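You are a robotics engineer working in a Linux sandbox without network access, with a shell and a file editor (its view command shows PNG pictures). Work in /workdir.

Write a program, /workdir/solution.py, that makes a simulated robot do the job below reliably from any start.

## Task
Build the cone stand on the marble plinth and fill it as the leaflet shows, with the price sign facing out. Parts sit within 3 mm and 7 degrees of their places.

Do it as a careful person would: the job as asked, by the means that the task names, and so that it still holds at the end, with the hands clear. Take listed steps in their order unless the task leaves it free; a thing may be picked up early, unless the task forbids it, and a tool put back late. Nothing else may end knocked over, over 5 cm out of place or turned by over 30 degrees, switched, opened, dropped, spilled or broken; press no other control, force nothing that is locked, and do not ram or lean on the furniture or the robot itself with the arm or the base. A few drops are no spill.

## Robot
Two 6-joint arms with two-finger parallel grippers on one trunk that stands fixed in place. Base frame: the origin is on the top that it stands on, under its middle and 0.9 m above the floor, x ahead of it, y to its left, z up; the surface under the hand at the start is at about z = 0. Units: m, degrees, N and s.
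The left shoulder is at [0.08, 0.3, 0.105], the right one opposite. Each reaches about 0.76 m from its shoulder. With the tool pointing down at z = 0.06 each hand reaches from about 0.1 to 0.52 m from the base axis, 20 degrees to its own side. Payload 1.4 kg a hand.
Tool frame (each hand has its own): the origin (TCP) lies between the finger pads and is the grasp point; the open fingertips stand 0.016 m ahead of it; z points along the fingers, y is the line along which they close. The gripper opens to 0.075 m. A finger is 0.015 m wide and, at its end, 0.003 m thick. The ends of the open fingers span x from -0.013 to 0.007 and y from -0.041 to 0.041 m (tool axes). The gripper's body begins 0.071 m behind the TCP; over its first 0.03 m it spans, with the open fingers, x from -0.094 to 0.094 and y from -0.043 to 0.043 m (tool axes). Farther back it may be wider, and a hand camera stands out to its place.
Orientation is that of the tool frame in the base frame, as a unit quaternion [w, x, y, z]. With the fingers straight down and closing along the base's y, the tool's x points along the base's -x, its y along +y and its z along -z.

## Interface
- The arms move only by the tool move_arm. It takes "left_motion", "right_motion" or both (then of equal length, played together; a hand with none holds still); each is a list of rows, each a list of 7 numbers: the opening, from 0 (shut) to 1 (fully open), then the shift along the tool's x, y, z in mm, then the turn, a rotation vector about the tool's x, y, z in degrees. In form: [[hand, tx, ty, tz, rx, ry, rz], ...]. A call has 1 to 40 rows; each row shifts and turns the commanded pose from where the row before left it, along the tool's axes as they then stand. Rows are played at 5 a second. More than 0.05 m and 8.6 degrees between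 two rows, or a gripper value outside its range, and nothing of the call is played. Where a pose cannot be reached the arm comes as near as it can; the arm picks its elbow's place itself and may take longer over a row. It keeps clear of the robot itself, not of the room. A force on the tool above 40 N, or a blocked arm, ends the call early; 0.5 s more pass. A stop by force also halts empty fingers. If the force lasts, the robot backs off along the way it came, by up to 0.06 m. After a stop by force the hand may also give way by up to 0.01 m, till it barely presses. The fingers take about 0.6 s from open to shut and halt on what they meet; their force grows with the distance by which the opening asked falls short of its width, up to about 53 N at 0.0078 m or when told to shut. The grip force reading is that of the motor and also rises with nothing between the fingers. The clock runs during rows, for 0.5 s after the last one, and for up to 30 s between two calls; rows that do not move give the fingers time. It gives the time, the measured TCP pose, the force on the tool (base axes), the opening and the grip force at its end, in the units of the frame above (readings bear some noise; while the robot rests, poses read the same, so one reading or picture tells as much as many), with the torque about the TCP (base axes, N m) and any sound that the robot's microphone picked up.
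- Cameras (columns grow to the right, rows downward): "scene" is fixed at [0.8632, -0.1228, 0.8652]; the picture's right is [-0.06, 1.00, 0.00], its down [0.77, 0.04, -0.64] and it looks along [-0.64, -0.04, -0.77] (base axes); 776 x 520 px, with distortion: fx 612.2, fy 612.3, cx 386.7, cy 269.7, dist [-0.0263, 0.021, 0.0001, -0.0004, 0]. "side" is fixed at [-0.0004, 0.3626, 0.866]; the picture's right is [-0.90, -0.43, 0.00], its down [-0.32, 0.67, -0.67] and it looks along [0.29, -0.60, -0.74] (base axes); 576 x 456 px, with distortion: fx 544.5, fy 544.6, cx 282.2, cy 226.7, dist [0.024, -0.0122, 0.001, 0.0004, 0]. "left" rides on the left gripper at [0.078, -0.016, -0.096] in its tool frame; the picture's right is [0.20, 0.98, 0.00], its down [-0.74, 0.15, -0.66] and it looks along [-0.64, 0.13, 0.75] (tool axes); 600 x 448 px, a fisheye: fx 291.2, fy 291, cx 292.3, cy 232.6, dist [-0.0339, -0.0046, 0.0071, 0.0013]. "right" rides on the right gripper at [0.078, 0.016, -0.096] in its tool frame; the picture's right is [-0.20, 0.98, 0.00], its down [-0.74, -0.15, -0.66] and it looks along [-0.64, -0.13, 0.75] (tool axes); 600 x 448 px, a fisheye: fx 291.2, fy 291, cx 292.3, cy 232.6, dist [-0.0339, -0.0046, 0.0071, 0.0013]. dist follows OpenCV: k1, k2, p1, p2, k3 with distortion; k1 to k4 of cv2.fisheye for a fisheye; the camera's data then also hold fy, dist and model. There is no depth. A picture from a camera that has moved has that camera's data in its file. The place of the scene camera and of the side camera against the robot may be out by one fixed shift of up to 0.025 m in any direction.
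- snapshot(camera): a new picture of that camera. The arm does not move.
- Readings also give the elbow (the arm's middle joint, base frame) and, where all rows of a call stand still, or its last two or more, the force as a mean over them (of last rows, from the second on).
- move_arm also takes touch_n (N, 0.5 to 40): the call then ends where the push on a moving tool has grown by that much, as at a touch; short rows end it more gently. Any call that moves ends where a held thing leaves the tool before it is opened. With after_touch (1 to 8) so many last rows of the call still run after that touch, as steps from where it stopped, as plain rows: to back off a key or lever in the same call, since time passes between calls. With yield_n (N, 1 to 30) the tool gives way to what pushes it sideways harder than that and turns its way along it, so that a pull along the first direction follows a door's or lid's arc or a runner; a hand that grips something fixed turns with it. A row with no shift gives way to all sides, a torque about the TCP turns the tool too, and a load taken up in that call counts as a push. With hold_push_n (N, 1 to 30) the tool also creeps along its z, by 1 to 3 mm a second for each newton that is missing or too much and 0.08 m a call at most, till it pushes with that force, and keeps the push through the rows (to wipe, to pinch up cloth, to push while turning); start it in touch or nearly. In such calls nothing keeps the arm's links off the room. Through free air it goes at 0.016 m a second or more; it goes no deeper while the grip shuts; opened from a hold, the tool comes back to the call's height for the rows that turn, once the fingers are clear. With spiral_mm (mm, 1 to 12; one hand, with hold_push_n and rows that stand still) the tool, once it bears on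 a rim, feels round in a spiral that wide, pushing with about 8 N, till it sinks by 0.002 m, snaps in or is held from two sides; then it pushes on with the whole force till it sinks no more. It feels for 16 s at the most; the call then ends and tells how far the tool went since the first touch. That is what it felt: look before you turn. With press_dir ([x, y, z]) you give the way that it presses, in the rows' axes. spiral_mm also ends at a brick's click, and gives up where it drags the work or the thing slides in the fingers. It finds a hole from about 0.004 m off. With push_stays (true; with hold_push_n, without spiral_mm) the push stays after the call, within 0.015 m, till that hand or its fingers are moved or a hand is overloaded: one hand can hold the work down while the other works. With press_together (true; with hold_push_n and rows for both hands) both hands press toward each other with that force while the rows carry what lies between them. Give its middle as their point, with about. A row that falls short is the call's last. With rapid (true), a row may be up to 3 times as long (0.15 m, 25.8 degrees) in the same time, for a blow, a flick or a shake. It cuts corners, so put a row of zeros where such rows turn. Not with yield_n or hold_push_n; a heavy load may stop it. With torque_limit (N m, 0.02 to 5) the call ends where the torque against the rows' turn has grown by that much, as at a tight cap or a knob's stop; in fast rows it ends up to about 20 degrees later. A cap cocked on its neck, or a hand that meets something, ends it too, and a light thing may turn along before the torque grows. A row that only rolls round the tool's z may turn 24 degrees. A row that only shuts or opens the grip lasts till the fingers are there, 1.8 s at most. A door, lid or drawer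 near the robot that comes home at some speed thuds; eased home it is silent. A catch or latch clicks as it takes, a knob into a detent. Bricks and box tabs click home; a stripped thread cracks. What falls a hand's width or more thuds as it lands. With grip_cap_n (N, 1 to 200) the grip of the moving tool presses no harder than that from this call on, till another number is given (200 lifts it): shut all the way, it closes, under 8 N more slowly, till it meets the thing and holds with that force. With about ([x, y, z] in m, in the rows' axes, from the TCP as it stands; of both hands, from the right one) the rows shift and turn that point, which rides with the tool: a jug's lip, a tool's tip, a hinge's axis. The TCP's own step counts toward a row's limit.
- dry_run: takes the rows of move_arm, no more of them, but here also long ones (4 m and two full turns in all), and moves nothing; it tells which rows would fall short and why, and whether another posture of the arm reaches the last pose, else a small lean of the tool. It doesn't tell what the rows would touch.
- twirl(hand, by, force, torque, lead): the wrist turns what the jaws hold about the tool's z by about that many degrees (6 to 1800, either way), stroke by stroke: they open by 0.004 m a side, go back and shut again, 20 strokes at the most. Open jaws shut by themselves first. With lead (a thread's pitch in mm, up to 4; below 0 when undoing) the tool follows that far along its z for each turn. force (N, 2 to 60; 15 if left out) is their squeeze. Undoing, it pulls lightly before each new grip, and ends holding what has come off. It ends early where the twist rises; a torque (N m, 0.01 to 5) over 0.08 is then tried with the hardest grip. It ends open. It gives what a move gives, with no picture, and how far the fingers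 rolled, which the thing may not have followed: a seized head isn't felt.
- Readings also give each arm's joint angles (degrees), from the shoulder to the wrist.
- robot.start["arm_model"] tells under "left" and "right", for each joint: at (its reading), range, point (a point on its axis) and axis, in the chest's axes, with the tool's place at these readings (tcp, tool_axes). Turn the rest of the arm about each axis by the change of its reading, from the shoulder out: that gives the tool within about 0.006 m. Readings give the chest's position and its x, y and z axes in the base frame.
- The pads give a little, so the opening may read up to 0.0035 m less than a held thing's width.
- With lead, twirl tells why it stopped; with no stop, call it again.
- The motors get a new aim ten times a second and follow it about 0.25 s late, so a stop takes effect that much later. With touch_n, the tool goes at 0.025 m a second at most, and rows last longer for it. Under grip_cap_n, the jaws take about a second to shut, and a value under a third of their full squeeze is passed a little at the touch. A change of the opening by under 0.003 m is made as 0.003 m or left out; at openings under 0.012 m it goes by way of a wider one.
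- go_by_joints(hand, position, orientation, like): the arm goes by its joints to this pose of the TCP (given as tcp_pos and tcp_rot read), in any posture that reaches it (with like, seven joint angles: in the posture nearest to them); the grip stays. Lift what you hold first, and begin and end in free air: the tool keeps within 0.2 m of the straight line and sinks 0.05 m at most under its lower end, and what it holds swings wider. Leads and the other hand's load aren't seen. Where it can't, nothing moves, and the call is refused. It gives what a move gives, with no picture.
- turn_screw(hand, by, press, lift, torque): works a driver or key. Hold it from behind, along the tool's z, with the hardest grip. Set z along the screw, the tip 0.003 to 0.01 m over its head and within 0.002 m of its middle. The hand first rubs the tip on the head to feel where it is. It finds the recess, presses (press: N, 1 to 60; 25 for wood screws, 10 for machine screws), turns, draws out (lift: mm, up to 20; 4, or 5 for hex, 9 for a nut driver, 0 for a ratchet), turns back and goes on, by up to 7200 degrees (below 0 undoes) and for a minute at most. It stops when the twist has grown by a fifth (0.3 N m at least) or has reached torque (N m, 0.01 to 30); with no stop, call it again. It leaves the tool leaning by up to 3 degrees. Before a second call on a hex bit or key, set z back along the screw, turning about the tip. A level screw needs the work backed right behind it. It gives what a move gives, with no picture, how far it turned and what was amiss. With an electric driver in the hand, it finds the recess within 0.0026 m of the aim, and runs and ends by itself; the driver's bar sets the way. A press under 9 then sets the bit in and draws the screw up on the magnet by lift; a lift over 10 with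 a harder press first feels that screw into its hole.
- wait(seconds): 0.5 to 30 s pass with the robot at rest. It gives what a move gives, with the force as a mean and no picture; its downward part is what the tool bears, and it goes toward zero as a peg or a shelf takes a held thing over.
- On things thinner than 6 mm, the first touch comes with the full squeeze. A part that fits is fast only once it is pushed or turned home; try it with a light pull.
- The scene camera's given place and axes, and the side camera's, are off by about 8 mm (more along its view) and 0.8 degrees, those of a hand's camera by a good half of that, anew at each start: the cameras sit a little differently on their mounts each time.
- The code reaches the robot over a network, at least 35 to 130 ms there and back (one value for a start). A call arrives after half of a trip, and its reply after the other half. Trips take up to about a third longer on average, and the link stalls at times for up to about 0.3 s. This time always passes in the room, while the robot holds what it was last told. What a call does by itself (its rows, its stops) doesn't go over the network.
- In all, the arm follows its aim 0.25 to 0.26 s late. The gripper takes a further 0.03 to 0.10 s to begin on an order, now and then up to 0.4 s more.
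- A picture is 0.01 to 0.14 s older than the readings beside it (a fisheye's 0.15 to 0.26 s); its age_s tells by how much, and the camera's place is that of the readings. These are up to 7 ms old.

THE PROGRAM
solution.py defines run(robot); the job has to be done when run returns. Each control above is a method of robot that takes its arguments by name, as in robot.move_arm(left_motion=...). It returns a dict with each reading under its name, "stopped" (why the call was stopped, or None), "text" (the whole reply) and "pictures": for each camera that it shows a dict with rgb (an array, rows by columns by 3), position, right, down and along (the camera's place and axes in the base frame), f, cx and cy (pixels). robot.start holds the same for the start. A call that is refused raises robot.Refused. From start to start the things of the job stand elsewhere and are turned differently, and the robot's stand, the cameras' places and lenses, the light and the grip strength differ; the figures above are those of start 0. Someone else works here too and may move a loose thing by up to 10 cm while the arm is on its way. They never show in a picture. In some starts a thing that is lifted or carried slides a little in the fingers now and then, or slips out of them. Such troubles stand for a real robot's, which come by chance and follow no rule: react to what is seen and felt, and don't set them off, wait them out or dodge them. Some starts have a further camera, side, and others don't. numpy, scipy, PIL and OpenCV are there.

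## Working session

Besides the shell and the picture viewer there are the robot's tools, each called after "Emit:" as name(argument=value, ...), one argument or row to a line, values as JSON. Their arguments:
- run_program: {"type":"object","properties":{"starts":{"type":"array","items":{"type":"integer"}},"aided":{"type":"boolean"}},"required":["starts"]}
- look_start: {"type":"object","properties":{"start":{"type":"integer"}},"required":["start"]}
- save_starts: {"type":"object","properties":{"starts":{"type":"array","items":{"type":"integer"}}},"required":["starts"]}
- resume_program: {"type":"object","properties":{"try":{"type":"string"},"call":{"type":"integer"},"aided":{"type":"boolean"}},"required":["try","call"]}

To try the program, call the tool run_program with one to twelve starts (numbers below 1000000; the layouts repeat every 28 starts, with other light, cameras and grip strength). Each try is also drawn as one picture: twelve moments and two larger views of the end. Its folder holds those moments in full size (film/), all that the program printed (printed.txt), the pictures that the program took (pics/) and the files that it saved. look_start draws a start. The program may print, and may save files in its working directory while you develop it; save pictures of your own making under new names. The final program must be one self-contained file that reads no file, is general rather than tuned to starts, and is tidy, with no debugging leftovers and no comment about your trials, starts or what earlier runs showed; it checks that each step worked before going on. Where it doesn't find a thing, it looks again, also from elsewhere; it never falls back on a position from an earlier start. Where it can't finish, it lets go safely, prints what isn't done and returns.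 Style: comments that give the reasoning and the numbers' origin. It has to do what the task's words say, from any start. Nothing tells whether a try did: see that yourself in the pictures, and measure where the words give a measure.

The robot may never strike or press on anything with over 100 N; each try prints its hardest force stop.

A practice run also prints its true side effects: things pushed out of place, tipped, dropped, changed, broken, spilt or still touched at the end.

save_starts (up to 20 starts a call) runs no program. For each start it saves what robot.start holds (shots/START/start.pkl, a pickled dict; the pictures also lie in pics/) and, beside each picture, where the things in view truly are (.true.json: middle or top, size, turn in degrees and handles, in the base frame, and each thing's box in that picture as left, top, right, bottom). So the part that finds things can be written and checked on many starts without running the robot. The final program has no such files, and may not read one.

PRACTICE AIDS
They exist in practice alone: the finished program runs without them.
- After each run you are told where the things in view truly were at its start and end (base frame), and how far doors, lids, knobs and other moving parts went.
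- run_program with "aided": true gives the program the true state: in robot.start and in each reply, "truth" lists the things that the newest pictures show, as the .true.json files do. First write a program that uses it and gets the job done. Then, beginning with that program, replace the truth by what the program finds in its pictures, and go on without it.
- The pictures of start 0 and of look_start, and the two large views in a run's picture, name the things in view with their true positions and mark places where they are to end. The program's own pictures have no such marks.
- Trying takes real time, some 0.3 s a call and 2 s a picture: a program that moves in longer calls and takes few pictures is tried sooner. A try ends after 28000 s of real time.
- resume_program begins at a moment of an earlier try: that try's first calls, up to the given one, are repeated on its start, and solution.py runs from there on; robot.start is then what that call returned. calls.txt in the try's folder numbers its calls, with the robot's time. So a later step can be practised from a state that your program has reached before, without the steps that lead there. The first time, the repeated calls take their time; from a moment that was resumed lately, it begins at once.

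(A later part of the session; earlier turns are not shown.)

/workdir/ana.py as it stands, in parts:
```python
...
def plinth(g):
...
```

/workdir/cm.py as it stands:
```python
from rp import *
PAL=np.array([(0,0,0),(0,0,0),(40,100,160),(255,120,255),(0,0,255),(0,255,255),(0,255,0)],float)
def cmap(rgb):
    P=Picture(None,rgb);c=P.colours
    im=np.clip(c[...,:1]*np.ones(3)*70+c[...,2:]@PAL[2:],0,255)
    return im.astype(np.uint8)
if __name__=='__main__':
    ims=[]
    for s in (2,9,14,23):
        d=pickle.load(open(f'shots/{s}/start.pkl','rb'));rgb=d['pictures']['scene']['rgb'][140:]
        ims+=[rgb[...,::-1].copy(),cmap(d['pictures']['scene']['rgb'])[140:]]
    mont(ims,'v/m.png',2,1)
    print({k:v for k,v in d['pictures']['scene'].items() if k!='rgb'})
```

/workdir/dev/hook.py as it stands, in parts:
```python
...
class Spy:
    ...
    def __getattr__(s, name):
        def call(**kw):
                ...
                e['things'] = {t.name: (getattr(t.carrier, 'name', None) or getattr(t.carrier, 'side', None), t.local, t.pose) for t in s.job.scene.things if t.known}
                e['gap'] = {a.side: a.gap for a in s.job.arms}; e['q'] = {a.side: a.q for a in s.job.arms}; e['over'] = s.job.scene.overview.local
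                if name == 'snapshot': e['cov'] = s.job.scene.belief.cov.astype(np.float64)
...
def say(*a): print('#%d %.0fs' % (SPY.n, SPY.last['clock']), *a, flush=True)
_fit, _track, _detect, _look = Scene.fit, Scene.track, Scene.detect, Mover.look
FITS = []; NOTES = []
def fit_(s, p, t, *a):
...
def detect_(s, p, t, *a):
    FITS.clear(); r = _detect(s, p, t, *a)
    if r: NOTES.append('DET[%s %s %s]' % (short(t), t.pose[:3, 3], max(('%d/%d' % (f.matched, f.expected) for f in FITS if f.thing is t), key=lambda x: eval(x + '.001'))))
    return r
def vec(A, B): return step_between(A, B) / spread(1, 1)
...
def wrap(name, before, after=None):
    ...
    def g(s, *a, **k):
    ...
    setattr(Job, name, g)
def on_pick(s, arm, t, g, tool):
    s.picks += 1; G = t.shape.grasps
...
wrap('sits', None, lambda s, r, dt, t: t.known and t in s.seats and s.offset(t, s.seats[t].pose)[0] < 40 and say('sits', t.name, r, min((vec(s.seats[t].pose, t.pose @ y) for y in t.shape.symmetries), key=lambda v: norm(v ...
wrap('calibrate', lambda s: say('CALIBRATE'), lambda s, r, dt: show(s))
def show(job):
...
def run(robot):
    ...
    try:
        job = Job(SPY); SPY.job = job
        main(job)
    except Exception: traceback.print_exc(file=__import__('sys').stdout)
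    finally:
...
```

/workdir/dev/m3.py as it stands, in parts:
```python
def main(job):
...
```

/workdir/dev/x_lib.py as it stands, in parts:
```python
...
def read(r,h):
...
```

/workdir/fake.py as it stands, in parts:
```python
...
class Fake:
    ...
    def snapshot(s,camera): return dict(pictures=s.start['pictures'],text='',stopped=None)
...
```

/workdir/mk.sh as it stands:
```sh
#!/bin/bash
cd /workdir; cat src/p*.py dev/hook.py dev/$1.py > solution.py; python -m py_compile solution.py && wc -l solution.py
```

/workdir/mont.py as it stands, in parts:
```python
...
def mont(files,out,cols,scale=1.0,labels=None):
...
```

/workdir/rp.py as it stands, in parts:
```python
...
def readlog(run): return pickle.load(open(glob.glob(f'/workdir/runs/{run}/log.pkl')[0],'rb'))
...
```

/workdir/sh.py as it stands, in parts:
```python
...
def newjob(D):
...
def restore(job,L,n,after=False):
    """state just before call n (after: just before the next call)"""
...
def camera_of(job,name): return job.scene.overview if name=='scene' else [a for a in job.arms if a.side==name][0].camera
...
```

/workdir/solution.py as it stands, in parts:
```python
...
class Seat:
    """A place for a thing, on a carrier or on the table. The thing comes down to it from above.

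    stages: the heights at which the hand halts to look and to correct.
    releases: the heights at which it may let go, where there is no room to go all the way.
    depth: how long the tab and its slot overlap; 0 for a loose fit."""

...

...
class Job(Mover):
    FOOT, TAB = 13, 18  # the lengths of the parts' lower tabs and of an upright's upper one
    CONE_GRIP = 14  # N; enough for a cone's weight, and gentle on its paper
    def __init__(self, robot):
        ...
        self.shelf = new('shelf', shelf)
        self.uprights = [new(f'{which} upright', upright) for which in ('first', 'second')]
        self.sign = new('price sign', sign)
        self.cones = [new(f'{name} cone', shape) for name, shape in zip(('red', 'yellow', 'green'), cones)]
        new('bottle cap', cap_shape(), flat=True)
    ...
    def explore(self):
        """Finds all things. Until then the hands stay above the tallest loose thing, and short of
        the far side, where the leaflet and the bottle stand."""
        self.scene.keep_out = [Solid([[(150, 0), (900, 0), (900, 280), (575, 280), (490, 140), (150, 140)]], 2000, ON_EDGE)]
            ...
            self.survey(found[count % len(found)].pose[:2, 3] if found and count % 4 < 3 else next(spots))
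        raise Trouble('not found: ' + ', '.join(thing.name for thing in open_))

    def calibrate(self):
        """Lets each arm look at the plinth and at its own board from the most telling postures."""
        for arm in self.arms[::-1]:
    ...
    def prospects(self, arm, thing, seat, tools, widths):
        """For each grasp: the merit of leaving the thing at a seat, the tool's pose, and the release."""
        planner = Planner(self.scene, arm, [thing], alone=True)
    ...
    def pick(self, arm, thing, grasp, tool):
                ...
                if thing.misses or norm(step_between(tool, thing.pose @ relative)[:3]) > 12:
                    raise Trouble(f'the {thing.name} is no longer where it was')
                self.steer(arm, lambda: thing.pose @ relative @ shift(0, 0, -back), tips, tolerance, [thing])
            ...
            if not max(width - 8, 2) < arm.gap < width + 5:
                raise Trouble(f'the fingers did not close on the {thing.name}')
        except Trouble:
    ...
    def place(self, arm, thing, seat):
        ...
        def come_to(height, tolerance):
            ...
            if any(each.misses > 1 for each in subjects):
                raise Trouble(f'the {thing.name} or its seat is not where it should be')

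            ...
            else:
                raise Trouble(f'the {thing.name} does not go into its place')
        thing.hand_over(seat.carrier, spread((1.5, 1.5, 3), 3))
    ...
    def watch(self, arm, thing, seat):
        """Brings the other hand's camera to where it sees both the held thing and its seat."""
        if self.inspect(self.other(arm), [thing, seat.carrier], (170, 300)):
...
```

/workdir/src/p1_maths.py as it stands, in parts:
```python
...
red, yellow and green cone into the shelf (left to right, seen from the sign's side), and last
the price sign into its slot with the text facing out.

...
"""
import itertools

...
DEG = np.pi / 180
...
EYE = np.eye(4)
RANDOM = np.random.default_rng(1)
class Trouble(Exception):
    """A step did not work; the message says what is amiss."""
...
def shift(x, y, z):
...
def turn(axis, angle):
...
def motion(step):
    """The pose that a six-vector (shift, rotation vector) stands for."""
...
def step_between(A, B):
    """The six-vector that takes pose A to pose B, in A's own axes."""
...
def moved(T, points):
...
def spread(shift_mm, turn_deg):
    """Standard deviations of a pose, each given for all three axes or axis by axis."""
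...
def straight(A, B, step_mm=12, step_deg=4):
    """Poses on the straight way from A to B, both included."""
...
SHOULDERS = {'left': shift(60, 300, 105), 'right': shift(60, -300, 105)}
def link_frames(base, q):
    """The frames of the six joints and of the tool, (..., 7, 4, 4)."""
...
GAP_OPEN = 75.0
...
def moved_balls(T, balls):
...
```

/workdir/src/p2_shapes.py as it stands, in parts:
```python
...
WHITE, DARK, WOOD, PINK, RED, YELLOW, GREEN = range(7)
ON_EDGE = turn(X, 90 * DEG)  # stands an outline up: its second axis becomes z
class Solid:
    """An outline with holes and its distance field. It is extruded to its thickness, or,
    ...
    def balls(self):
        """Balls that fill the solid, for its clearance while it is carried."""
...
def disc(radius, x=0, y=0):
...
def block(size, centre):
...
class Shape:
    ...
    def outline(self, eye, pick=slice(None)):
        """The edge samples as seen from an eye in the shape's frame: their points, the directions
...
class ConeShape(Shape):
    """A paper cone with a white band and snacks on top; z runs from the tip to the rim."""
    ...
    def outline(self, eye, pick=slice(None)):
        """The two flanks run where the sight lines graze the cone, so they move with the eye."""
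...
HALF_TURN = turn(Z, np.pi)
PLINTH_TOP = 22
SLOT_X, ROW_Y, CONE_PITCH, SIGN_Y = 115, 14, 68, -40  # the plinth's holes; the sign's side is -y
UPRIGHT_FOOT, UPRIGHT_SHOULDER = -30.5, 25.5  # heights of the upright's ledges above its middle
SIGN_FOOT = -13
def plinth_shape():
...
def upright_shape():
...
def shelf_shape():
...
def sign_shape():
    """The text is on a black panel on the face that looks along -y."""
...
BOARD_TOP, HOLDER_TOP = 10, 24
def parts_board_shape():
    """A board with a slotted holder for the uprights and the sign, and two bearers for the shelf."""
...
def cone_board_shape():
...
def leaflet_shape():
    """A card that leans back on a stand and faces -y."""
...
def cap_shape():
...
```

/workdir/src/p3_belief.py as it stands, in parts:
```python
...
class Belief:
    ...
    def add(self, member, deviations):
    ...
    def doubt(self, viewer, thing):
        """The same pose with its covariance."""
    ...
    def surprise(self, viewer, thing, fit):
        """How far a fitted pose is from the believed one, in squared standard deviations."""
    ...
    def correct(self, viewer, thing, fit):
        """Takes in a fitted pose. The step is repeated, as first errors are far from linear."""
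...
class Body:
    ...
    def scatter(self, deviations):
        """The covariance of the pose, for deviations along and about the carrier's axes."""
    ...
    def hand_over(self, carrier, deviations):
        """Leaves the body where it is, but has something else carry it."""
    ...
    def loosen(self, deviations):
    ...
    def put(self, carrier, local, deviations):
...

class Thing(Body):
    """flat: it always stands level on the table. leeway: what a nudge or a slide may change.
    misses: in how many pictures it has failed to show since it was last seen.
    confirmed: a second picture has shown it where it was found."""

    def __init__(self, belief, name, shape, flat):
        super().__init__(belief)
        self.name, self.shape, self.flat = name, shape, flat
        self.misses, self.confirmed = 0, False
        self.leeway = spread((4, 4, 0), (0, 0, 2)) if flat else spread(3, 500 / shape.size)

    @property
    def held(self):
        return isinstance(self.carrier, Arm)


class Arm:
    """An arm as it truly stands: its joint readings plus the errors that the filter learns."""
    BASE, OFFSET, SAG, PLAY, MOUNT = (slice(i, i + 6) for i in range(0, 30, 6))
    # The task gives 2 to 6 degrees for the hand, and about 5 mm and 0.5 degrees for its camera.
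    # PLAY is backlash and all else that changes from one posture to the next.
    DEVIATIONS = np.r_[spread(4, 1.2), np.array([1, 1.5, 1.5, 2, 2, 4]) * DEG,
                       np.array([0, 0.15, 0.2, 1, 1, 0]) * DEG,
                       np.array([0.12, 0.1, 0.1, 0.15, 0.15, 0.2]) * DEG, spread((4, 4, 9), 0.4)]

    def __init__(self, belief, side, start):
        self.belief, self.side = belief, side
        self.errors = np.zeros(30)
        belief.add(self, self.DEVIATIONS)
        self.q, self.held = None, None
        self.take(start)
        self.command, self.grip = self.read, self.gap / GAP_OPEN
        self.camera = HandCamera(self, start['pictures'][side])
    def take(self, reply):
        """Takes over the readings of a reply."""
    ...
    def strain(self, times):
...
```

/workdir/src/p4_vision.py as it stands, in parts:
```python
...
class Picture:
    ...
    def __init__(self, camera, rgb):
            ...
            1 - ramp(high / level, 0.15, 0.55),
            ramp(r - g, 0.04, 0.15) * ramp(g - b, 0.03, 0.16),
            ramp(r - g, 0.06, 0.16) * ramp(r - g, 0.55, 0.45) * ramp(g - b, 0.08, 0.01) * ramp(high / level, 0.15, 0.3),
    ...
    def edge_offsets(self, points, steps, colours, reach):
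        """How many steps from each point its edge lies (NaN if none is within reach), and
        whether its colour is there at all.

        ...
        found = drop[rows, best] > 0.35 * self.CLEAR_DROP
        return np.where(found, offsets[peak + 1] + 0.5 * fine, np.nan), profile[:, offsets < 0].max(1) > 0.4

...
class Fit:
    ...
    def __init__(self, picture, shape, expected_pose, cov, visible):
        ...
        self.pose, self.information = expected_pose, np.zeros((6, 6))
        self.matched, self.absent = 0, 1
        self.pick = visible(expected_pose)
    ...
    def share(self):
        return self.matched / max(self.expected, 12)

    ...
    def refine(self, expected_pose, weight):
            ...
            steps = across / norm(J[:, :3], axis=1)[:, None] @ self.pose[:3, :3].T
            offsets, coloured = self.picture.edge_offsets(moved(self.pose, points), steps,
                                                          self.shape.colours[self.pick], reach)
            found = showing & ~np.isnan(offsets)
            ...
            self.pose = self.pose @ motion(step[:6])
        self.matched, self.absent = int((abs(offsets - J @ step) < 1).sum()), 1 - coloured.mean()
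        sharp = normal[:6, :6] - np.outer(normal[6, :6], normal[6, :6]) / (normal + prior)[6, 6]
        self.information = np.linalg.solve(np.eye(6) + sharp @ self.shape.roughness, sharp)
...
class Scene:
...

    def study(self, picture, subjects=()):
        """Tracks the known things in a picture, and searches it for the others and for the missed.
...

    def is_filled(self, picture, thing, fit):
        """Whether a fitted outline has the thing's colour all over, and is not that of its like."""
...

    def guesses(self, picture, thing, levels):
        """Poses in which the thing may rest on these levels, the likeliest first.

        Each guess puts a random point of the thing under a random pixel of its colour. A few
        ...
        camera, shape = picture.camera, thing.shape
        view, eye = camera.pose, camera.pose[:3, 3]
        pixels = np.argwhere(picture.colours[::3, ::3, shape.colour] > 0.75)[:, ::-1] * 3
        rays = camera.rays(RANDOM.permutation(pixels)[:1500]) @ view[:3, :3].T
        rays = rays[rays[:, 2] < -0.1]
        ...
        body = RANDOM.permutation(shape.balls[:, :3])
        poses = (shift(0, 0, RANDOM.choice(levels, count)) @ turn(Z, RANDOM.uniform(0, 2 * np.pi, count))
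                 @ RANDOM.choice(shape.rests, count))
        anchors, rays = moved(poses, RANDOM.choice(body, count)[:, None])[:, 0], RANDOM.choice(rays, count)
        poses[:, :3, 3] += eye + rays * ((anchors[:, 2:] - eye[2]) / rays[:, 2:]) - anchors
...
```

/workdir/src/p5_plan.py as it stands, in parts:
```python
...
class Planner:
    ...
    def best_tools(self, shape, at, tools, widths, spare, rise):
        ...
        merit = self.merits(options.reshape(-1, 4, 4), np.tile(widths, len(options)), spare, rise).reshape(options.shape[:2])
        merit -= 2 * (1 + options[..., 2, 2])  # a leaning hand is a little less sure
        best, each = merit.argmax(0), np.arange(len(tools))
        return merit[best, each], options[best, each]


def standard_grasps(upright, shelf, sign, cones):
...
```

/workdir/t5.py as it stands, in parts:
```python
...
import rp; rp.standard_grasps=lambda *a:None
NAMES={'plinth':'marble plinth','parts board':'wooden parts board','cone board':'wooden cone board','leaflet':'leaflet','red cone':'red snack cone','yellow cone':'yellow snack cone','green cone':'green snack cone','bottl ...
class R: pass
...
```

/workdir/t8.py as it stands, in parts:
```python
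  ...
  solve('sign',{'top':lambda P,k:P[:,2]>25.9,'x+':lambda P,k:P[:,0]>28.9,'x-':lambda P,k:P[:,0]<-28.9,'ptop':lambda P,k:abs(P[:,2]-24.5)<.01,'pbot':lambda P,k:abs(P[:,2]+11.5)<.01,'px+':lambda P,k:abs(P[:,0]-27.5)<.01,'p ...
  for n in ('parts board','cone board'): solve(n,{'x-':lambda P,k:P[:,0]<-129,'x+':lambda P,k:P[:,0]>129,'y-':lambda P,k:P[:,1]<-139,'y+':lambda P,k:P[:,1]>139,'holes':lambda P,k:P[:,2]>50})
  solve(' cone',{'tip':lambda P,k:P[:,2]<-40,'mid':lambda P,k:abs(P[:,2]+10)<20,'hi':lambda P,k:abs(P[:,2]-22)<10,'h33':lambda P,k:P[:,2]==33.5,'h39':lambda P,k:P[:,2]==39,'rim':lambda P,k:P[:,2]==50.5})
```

View /workdir/v/m.png

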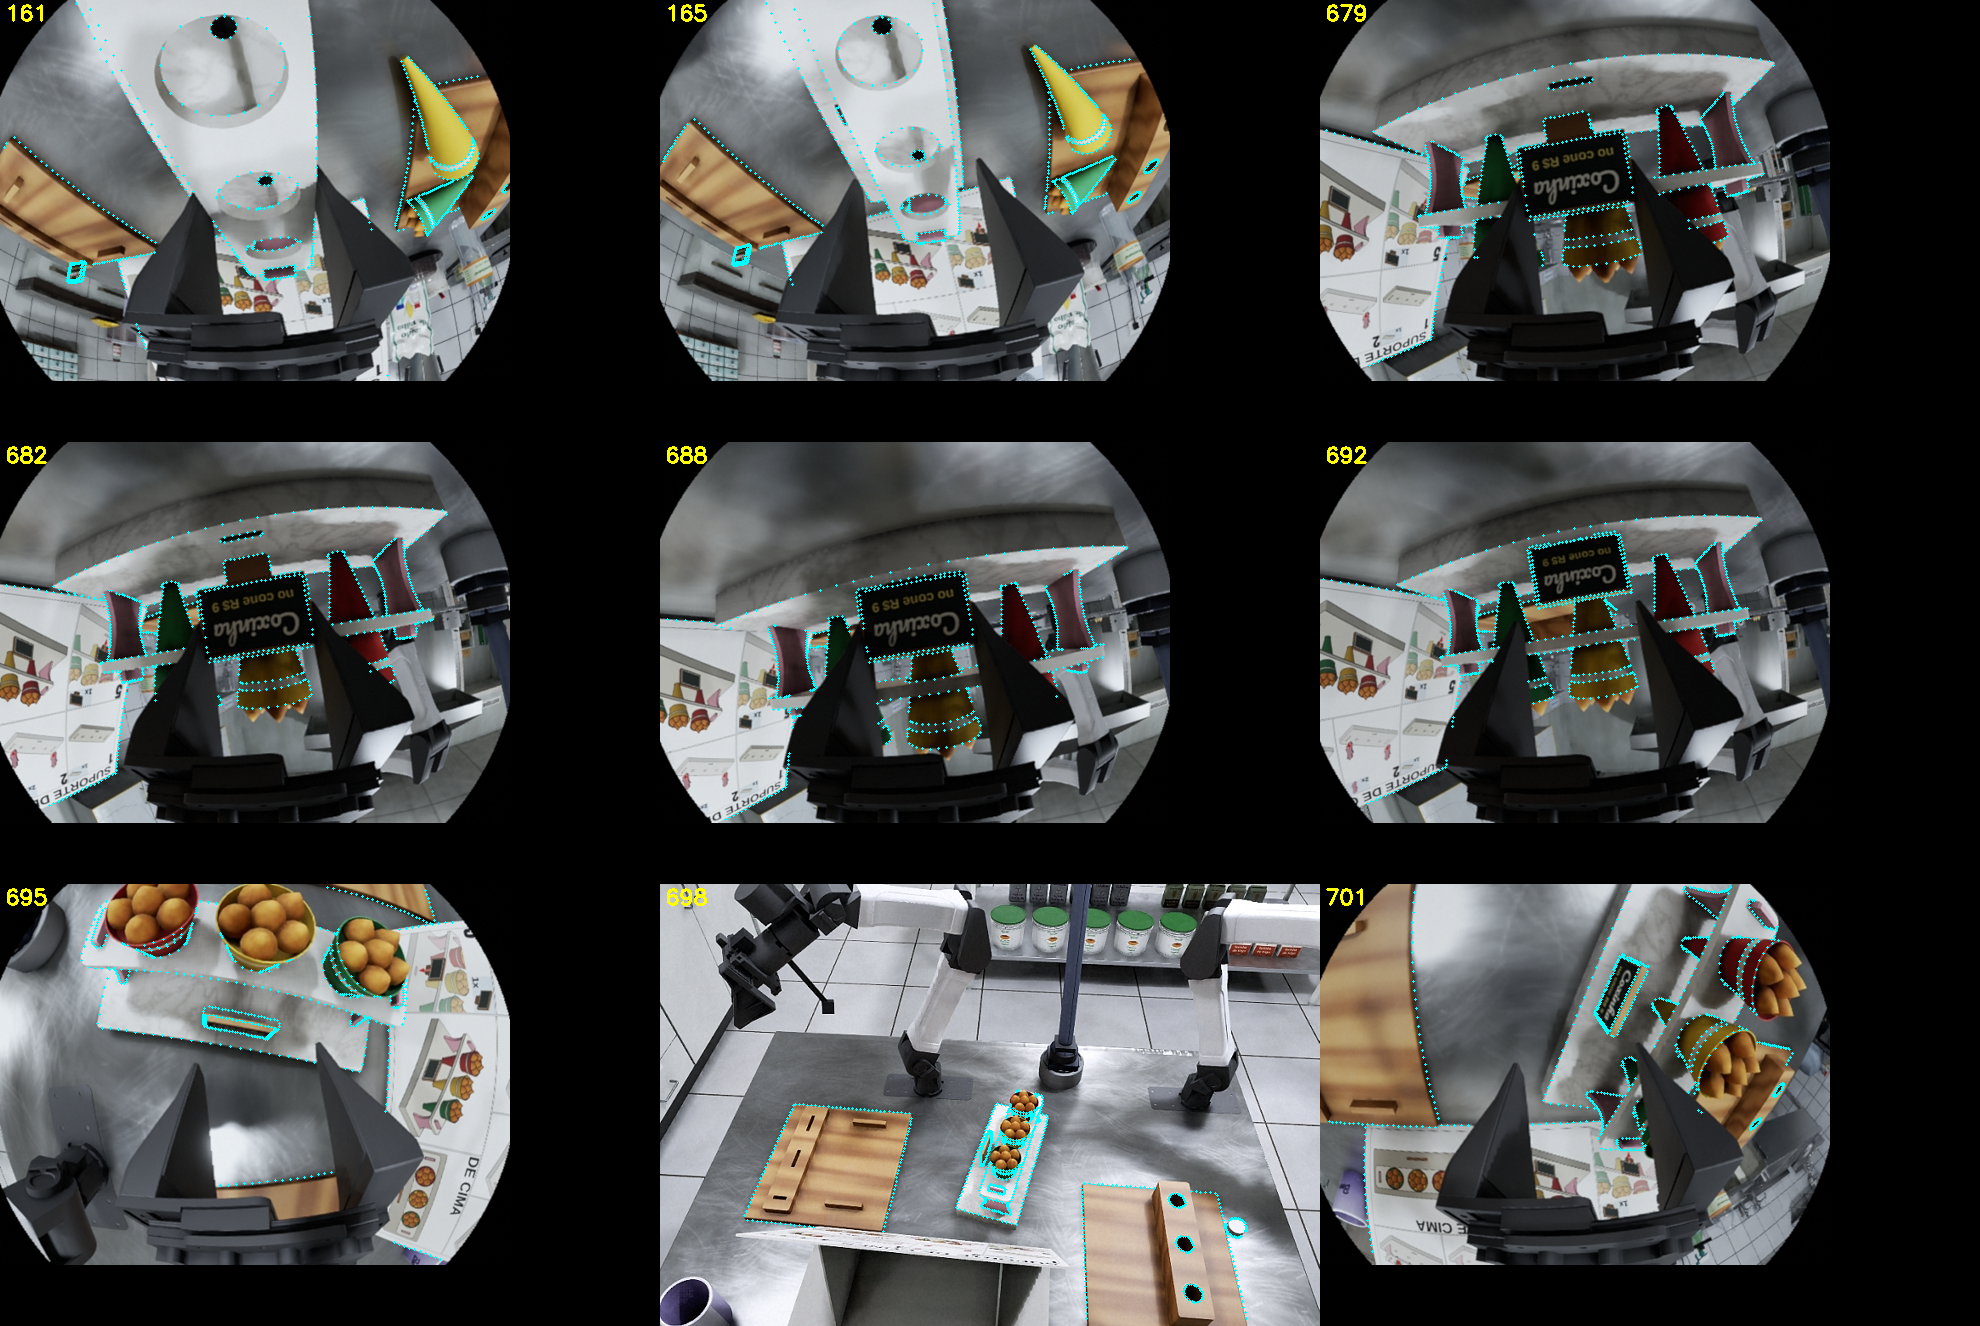

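```bash
cd /workdir; cat > zm.py <<'E'
"""zoom: zm.py run n:thing ..."""
from sh import *
D=readlog(sys.argv[1]);L=D['log'];job=newjob(D);ims=[]
for a in sys.argv[2:]:
    n,name=a.split(':');n=int(n);restore(job,L,n,True);c=L[n-1]['kw']['camera'];cam=camera_of(job,c);rgb=L[n-1]['r']['pictures'][c]['rgb']
    t=[t for t in job.scene.things if name in t.name][0];px=cam.project(moved(inv(cam.pose)@t.pose,t.shape.balls[:,:3]));lo,hi=px.min(0),px.max(0)
    half=int(max(hi-lo)/2+25);mid=((lo+hi)/2).astype(int);sc=210/half
    M=np.array([[sc,0,210-sc*mid[0]],[0,sc,210-sc*mid[1]]]);g=(255*(rgb/255.)**.6).astype(np.uint8)
    raw=cv2.warpAffine(np.ascontiguousarray(g[...,::-1]),M,(420,420),flags=cv2.INTER_CUBIC);im=raw.copy()
    S=job.scene;pick=S.visible(cam,cam.pose,t.shape,t.pose,S.solids([t]),S.robot_balls());T=inv(cam.pose)@t.pose
    for u in cam.project(moved(T,t.shape.outline(inv(T)[:3,3],pick)[0])): cv2.circle(im,tuple(np.rint(M@[*u,1]).astype(int).tolist()),1,(255,255,0),-1)
    ims+=[raw,im,cv2.warpAffine(cmap(rgb),M,(420,420))]
mont(ims,'v/m.png',3)
E
python zm.py 010_start0 688:sign 695:sign 682:sign
```

```text
(no output)
```

View /workdir/v/m.png

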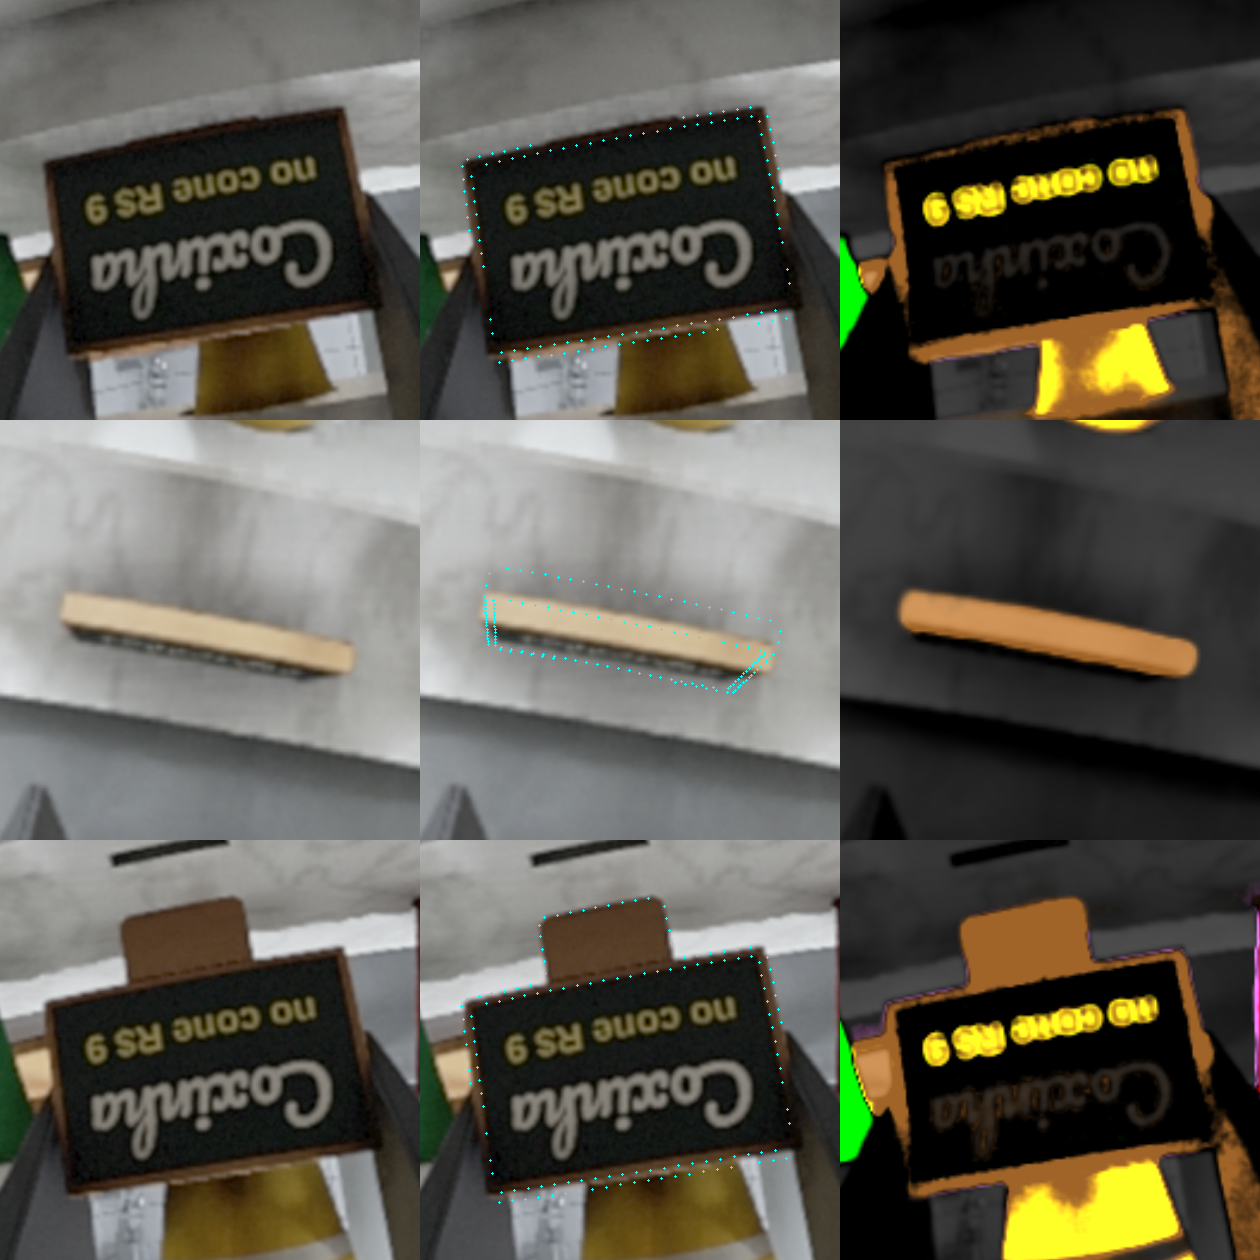

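```bash
cd /workdir; export OMP_NUM_THREADS=1 OPENBLAS_NUM_THREADS=1; cat > t13.py <<'E'
from sh import *
np.set_printoptions(precision=2)
for run in sys.argv[1:]:
    D=readlog(run);L=D['log'];job=newjob(D);S=job.scene;acc={}
    for e in L[60:-1]:
        if e['call']!='snapshot' or e['n']%3: continue
        restore(job,L,e['n'],True);c=e['kw']['camera'];cam=camera_of(job,c);P=Picture(cam,e['r']['pictures'][c]['rgb'])
        sm=cv2.GaussianBlur(P.rgb,(0,0),.7);hi=sm.max(2)
        for t in (job.sign,job.parts_board,job.cone_board,*job.cones,*job.uprights):
            if not t.known or not cam.resolves(t.shape,inv(cam.pose)@t.pose): continue
            pick=S.visible(cam,cam.pose,t.shape,t.pose,S.solids([t]),S.robot_balls());pick=pick[t.shape.colours[pick]==t.shape.colour]
            if len(pick)<20: continue
            T=inv(cam.pose)@t.pose;eye=inv(T)[:3,3];p,a,_=t.shape.outline(eye,pick)
            px=np.rint(cam.project(moved(T,p-a*(2/290*norm(p-eye,axis=1))[:,None]))).astype(int);px=px[cam.covers(px)]
            v=sm[px[:,1],px[:,0]];h=v.max(1);r,g,b=(v/(h+8)[:,None]).T
            acc.setdefault(t.name.split()[-1] if 'cone' not in t.name or 'board' in t.name else t.name,[]).append(np.c_[r-g,g-b,h])
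    for k,v in acc.items():
        v=np.vstack(v);print(run,k,len(v),*[np.percentile(v[:,i],[2,10,50,90,98]) for i in range(3)])
E
python t13.py 010_start0 010_start5
```

```text
010_start0 sign 306 [0.01 0.12 0.23 0.34 0.38] [0.05 0.13 0.2  0.26 0.28] [ 30.77  46.06  95.17 172.48 183.44]
010_start0 board 3534 [0.13 0.17 0.26 0.32 0.36] [0.1  0.16 0.21 0.25 0.28] [ 24.49  41.42 112.56 174.82 191.91]
010_start0 upright 3774 [0.01 0.07 0.17 0.25 0.29] [-0.08 -0.07 -0.04  0.01  0.03] [ 76.89 111.14 162.91 212.02 224.94]
010_start0 yellow cone 2698 [0.05 0.1  0.2  0.25 0.28] [0.09 0.27 0.47 0.53 0.56] [ 47.3   74.28 135.46 192.39 220.33]
010_start0 green cone 3737 [-0.54 -0.5  -0.43 -0.17  0.12] [0.08 0.24 0.34 0.42 0.49] [ 24.08  41.36  91.55 172.09 187.2 ]
010_start0 red cone 2320 [0.09 0.4  0.64 0.72 0.75] [-0.    0.01  0.02  0.06  0.12] [ 33.34  52.42 104.82 159.15 202.4 ]
010_start5 sign 602 [-0.05  0.01  0.2   0.33  0.38] [0.06 0.14 0.22 0.27 0.31] [ 25.74  39.19 101.96 175.11 201.73]
010_start5 board 2754 [-0.17  0.15  0.25  0.31  0.35] [0.01 0.13 0.2  0.24 0.3 ] [ 20.4   44.43 119.02 188.86 213.78]
010_start5 upright 3086 [0.02 0.11 0.17 0.26 0.3 ] [-0.09 -0.07 -0.05 -0.    0.04] [ 68.22  97.36 190.39 230.85 247.32]
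010_start5 red cone 3197 [0.15 0.45 0.61 0.75 0.79] [-0.01  0.    0.02  0.07  0.13] [ 48.8   70.1  146.65 227.66 242.68]
010_start5 yellow cone 2253 [0.06 0.11 0.18 0.22 0.24] [0.13 0.36 0.47 0.53 0.55] [ 76.31 115.72 163.53 218.04 247.26]
010_start5 green cone 2126 [-0.56 -0.51 -0.43 -0.19  0.14] [0.1  0.24 0.33 0.5  0.56] [ 22.42  35.48 140.29 190.83 204.5 ]
```

```bash
cd /workdir; cp -r src src_v1; python - <<'E'
import re
def sub(f,a,b,n=1):
    s=open(f).read(); assert s.count(a)>=1,(f,a); assert n==0 or s.count(a)==n,(f,a,s.count(a)); open(f,'w').write(s.replace(a,b))
f='src/p3_belief.py'
s=open(f).read();i=s.index('class Thing(Body)');j=s.index('class Arm:')
s=s[:i]+'''class Thing(Body):
    """flat: it always stands level on the table.
    misses: in how many pictures it has failed to show since it was last seen.
    confirmed: a second picture has shown it where it was found.
    seats: the places that are made for it, and where it is looked for first.
    last_spot: where it got lost."""

    def __init__(self, belief, name, shape, flat):
        super().__init__(belief)
        self.name, self.shape, self.flat = name, shape, flat
        self.misses, self.confirmed, self.seats, self.last_spot = 0, False, [], None

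    @property
    def held(self):
        return isinstance(self.carrier, Arm)

    @property
    def leeway(self):
        """What a nudge or a slide may change; between the pads, that is mostly within their plane."""
        if self.flat:
            return spread((4, 4, 0), (0, 0, 2))
        return spread(3, 500 / self.shape.size) * ([1, 0.4, 1, 0.4, 1, 0.4] if self.held else 1)

    def lose(self):
        self.last_spot, self.carrier, self.local = self.pose[:2, 3], None, None
        self.misses, self.confirmed = 0, False


'''+s[j:]
open(f,'w').write(s)
sub(f,"self.q, self.held = None, None\n","self.q, self.held = None, None\n        self.setbacks = []  # tool poses at which a step has failed\n")
f='src/p4_vision.py'
sub(f,"ramp(r - g, 0.04, 0.15) * ramp(g - b, 0.03, 0.16),","ramp(r - g, 0.04, 0.15) * ramp(g - b, 0.03, 0.16) * ramp(g - b, 0.43, 0.33),")
sub(f,"""        whether its colour is there at all.""","""        whether its colour is there before the point, and beyond it.""")
sub(f,"""        return np.where(found, offsets[peak + 1] + 0.5 * fine, np.nan), profile[:, offsets < 0].max(1) > 0.4""",
"""        return (np.where(found, offsets[peak + 1] + 0.5 * fine, np.nan),
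                profile[:, offsets < 0].max(1) > 0.4, profile[:, offsets > 1].min(1) > 0.4)""")
sub(f,"""    absent: the share of them that lacks the thing's colour.\"\"\"""","""    blind: how many of the others have the thing's colour on both sides, and so tell little.
    absent: the share of all that lacks this colour.\"\"\"""")
sub(f,"self.matched, self.absent = 0, 1","self.matched, self.blind, self.absent = 0, 0, 1")
sub(f,"return self.matched / max(self.expected, 12)","return self.matched / max(self.expected - self.blind / 2, 12)")
sub(f,"""            offsets, coloured = self.picture.edge_offsets(moved(self.pose, points), steps,
                                                          self.shape.colours[self.pick], reach)""","""            offsets, inside, outside = self.picture.edge_offsets(moved(self.pose, points), steps,
                                                                 self.shape.colours[self.pick], reach)""")
sub(f,"""        self.matched, self.absent = int((abs(offsets - J @ step) < 1).sum()), 1 - coloured.mean()
""","""        found[found] = abs(offsets - J @ step) < 1
        self.matched, self.blind, self.absent = found.sum(), (inside & outside & ~found).sum(), 1 - inside.mean()
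""")
s=open(f).read();i=s.index('    def study(');j=s.index('    def is_filled(')
s=s[:i]+'''    def clearance(self, balls, without):
        """The least distance from some balls to the things."""
        return min((solid.distance(moved(inv(frame), balls[:, :3])) - balls[:, 3]).min()
                   for solid, frame in self.solids(without))

    def study(self, picture, subjects=()):
        """Tracks the known things in a picture, and searches it for the others and for the missed.

        Returns the things that showed. A thing that merely fits badly counts as missed only if
        it is among the subjects of the picture, since chance views are often poor."""
        seen = set()
        for thing in self.things:
            if thing.known:
                thing.loosen(thing.leeway / (25 if thing.held else 80))  # keeps the filter open to news
                if self.track(picture, thing, thing in subjects):
                    seen.add(thing)
                    thing.misses, thing.confirmed = 0, True
        for thing in self.things:
            astray = thing.misses or not (thing.confirmed or thing.carrier)
            if astray and not thing.held and self.detect(picture, thing):
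                for each in [thing, *self.cargo(thing)]:
                    each.misses, each.confirmed = 0, False
        return seen

    def track(self, picture, thing, insist):
        """Corrects the belief by a thing's outline near its believed place; True if it is there."""
        camera, belief = picture.camera, self.belief
        expected, cov = belief.doubt(camera, thing)
        if not camera.resolves(thing.shape, expected):
            return False
        fit = self.fit(picture, thing, expected, cov)
        if fit.expected < 20:
            return False
        if fit.share < 0.6 or belief.surprise(camera, thing, fit) > 25:
            enough = 30 if insist else max(0.4 * thing.shape.outline(inv(expected)[:3, 3])[2].sum(), 30)
            if fit.expected < enough and not insist:
                return False
            for times in (1, 3, 8)[:1 + insist + (insist and thing.held)]:  # it may have been nudged, or have slid
                wide = self.fit(picture, thing, expected, cov + thing.scatter(times * thing.leeway))
                if wide.share > 0.7 and wide.matched >= enough:
                    thing.loosen(times * thing.leeway)
                    fit = wide
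                    break
            else:
                thing.misses += fit.share < 0.5 and (insist or fit.absent > 0.6)
                return False
        belief.correct(camera, thing, fit)
        return True

    def detect(self, picture, thing):
        """Looks for a thing anywhere in a picture, and puts it there if it is found: first in its
        seats or lying at rest, then, if it has been seen before, also leaning on something."""
        camera = picture.camera
        for lean in (0, 20)[:1 + (not thing.flat and (thing.known or thing.last_spot is not None))]:
            guesses = self.guesses(picture, thing, lean)
            guesses += [seat.pose for seat in thing.seats if seat.carrier.known and not lean]
            # The outline may hardly tell the two ways round apart.
            guesses += [shift(*T[:3, 3]) @ HALF_TURN @ pose(T[:3, :3], np.zeros(3)) for T in guesses]
            tries = [(*self.weigh(picture, thing, T, 4 + lean / 3), T) for T in guesses]
            score, fit, T = max(tries, key=lambda one: one[0], default=(0, None, None))
            if score > 0:
                before = thing.carrier, thing.local, self.belief.cov.copy()
                thing.put(None, T, spread((100, 100, 0.1), (0.03, 0.03, 30)) if thing.flat
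                          else spread((50, 50, 6 + lean / 3), (8 + lean / 2, 8 + lean / 2, 30)))
                if self.belief.surprise(camera, thing, fit) < 30:
                    self.belief.correct(camera, thing, fit)
                    return True
                thing.carrier, thing.local, self.belief.cov = before
        return False

    def weigh(self, picture, thing, guess, degrees):
        """Fits a thing, and what it carries, near a guessed pose. Returns a score, which is above
        zero if it is there, and the fit."""
        camera, shape = picture.camera, thing.shape
        expected = inv(camera.pose) @ guess
        if not camera.resolves(shape, expected):
            return 0, None
        fit = self.fit(picture, thing, expected, np.diag(spread(degrees * (shape.size / 160 + 0.5), degrees) ** 2))
        whole = shape.outline(inv(fit.pose)[:3, 3])[2].sum()
        if (fit.share < (0.6 if thing.flat else 0.72) or fit.matched < max(0.4 * whole, 25)
                or not self.is_filled(picture, thing, fit)):
            return 0, None
        fits = [fit] + [self.fit(picture, load, fit.pose @ load.local, np.diag(spread(1.5, 1) ** 2))
                        for load in self.cargo(thing)]
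        matched, expected = sum(one.matched for one in fits), sum(one.expected for one in fits)
        return (2 * matched - expected) * (matched > 0.62 * expected), fit

'''+s[j:]
open(f,'w').write(s)
sub(f,'''    def guesses(self, picture, thing, levels):
        """Poses in which the thing may rest on these levels, the likeliest first.
''','''    def guesses(self, picture, thing, lean):
        """Poses in which the thing may rest, leaning by about so many degrees; the likeliest first.
''')
sub(f,"""        view, eye = camera.pose, camera.pose[:3, 3]
        pixels""","""        view, eye = camera.pose, camera.pose[:3, 3]
        levels = [0] if thing.flat else [0, BOARD_TOP] + [0, BOARD_TOP, HOLDER_TOP] * (thing.last_spot is not None)
        pixels""")
sub(f,"""        poses = (shift(0, 0, RANDOM.choice(levels, count)) @ turn(Z, RANDOM.uniform(0, 2 * np.pi, count))
                 @ RANDOM.choice(shape.rests, count))
""","""        poses = (turn(Z, RANDOM.uniform(0, 2 * np.pi, count)) @ turn(X, RANDOM.normal(0, lean * DEG, count))
                 @ turn(Z, RANDOM.uniform(0, 2 * np.pi, count)) @ RANDOM.choice(shape.rests, count))
        sunk = moved(poses, body[:30])[..., 2].min(1) if lean else 0
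        poses[:, 2, 3] += RANDOM.choice(levels, count) - np.minimum(sunk, 0)
""")
f='src/p5_plan.py'
sub(f,"""        merit -= 2 * (1 + options[..., 2, 2])  # a leaning hand is a little less sure
""","""        merit -= 2 * (1 + options[..., 2, 2])  # a leaning hand is a little less sure
        for failed in self.arm.setbacks[-4:]:  # what went wrong once is better done another way
            apart = (options - failed)[..., :3, :] / [0.5, 0.5, 0.5, 60]
            merit -= 5 * np.exp(-(apart ** 2).sum((-1, -2)))
""")
E
cat > src/p6_move.py <<'E'


# ---------------------------------------------------------------- moving and looking

class Mover:
    """Drives the arms and their cameras, and keeps the scene up to date."""
    # Spots on the table whose surroundings cover it.
    SPOTS = np.array([(470, -130), (260, -40), (290, -400), (430, 250), (500, 80), (450, 470), (300, -220),
                      (230, 200), (280, -600), (560, 330), (480, -480), (150, -100), (260, 480)])

    def __init__(self, robot):
        self.robot, self.scene = robot, Scene(robot.start)
        self.arms = self.scene.arms
        self.watcher = None  # an arm that looks on while the other works

    def other(self, arm):
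        return self.arms[arm is self.arms[0]]

    def order(self, control, **arguments):
        try:
            reply = control(**arguments)
        except self.robot.Refused as refusal:
            raise Trouble(f'the robot refused: {refusal}')
        for arm in self.arms:
            arm.take(reply)
        return reply

    def play(self, arm, commands, rest=2, **options):
        """Plays commanded poses, a row each, then rows at rest. Returns why it stopped, if it did."""
        commands = [arm.command, *commands]
        commands += commands[-1:] * rest
        for first in range(0, len(commands) - 1, 40):
            part = commands[first:first + 41]
            rows = [[float(arm.grip), *(step_between(a, b) / spread(1, 1)).tolist()] for a, b in zip(part, part[1:])]
            reply = self.order(self.robot.move_arm, **{arm.side + '_motion': rows}, **options)
            stop = reply['stopped'] or ('out of reach' if 'out of reach' in reply['text'] else None)
            arm.command = arm.read if stop else part[-1]  # after a stop the robot goes on from where it is
            if stop and arm.held:
                self.order(self.robot.wait, seconds=1.5)  # empty fingers need a second to shut
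            if arm.held and arm.gap < 2:
                thing, arm.held = arm.held, None
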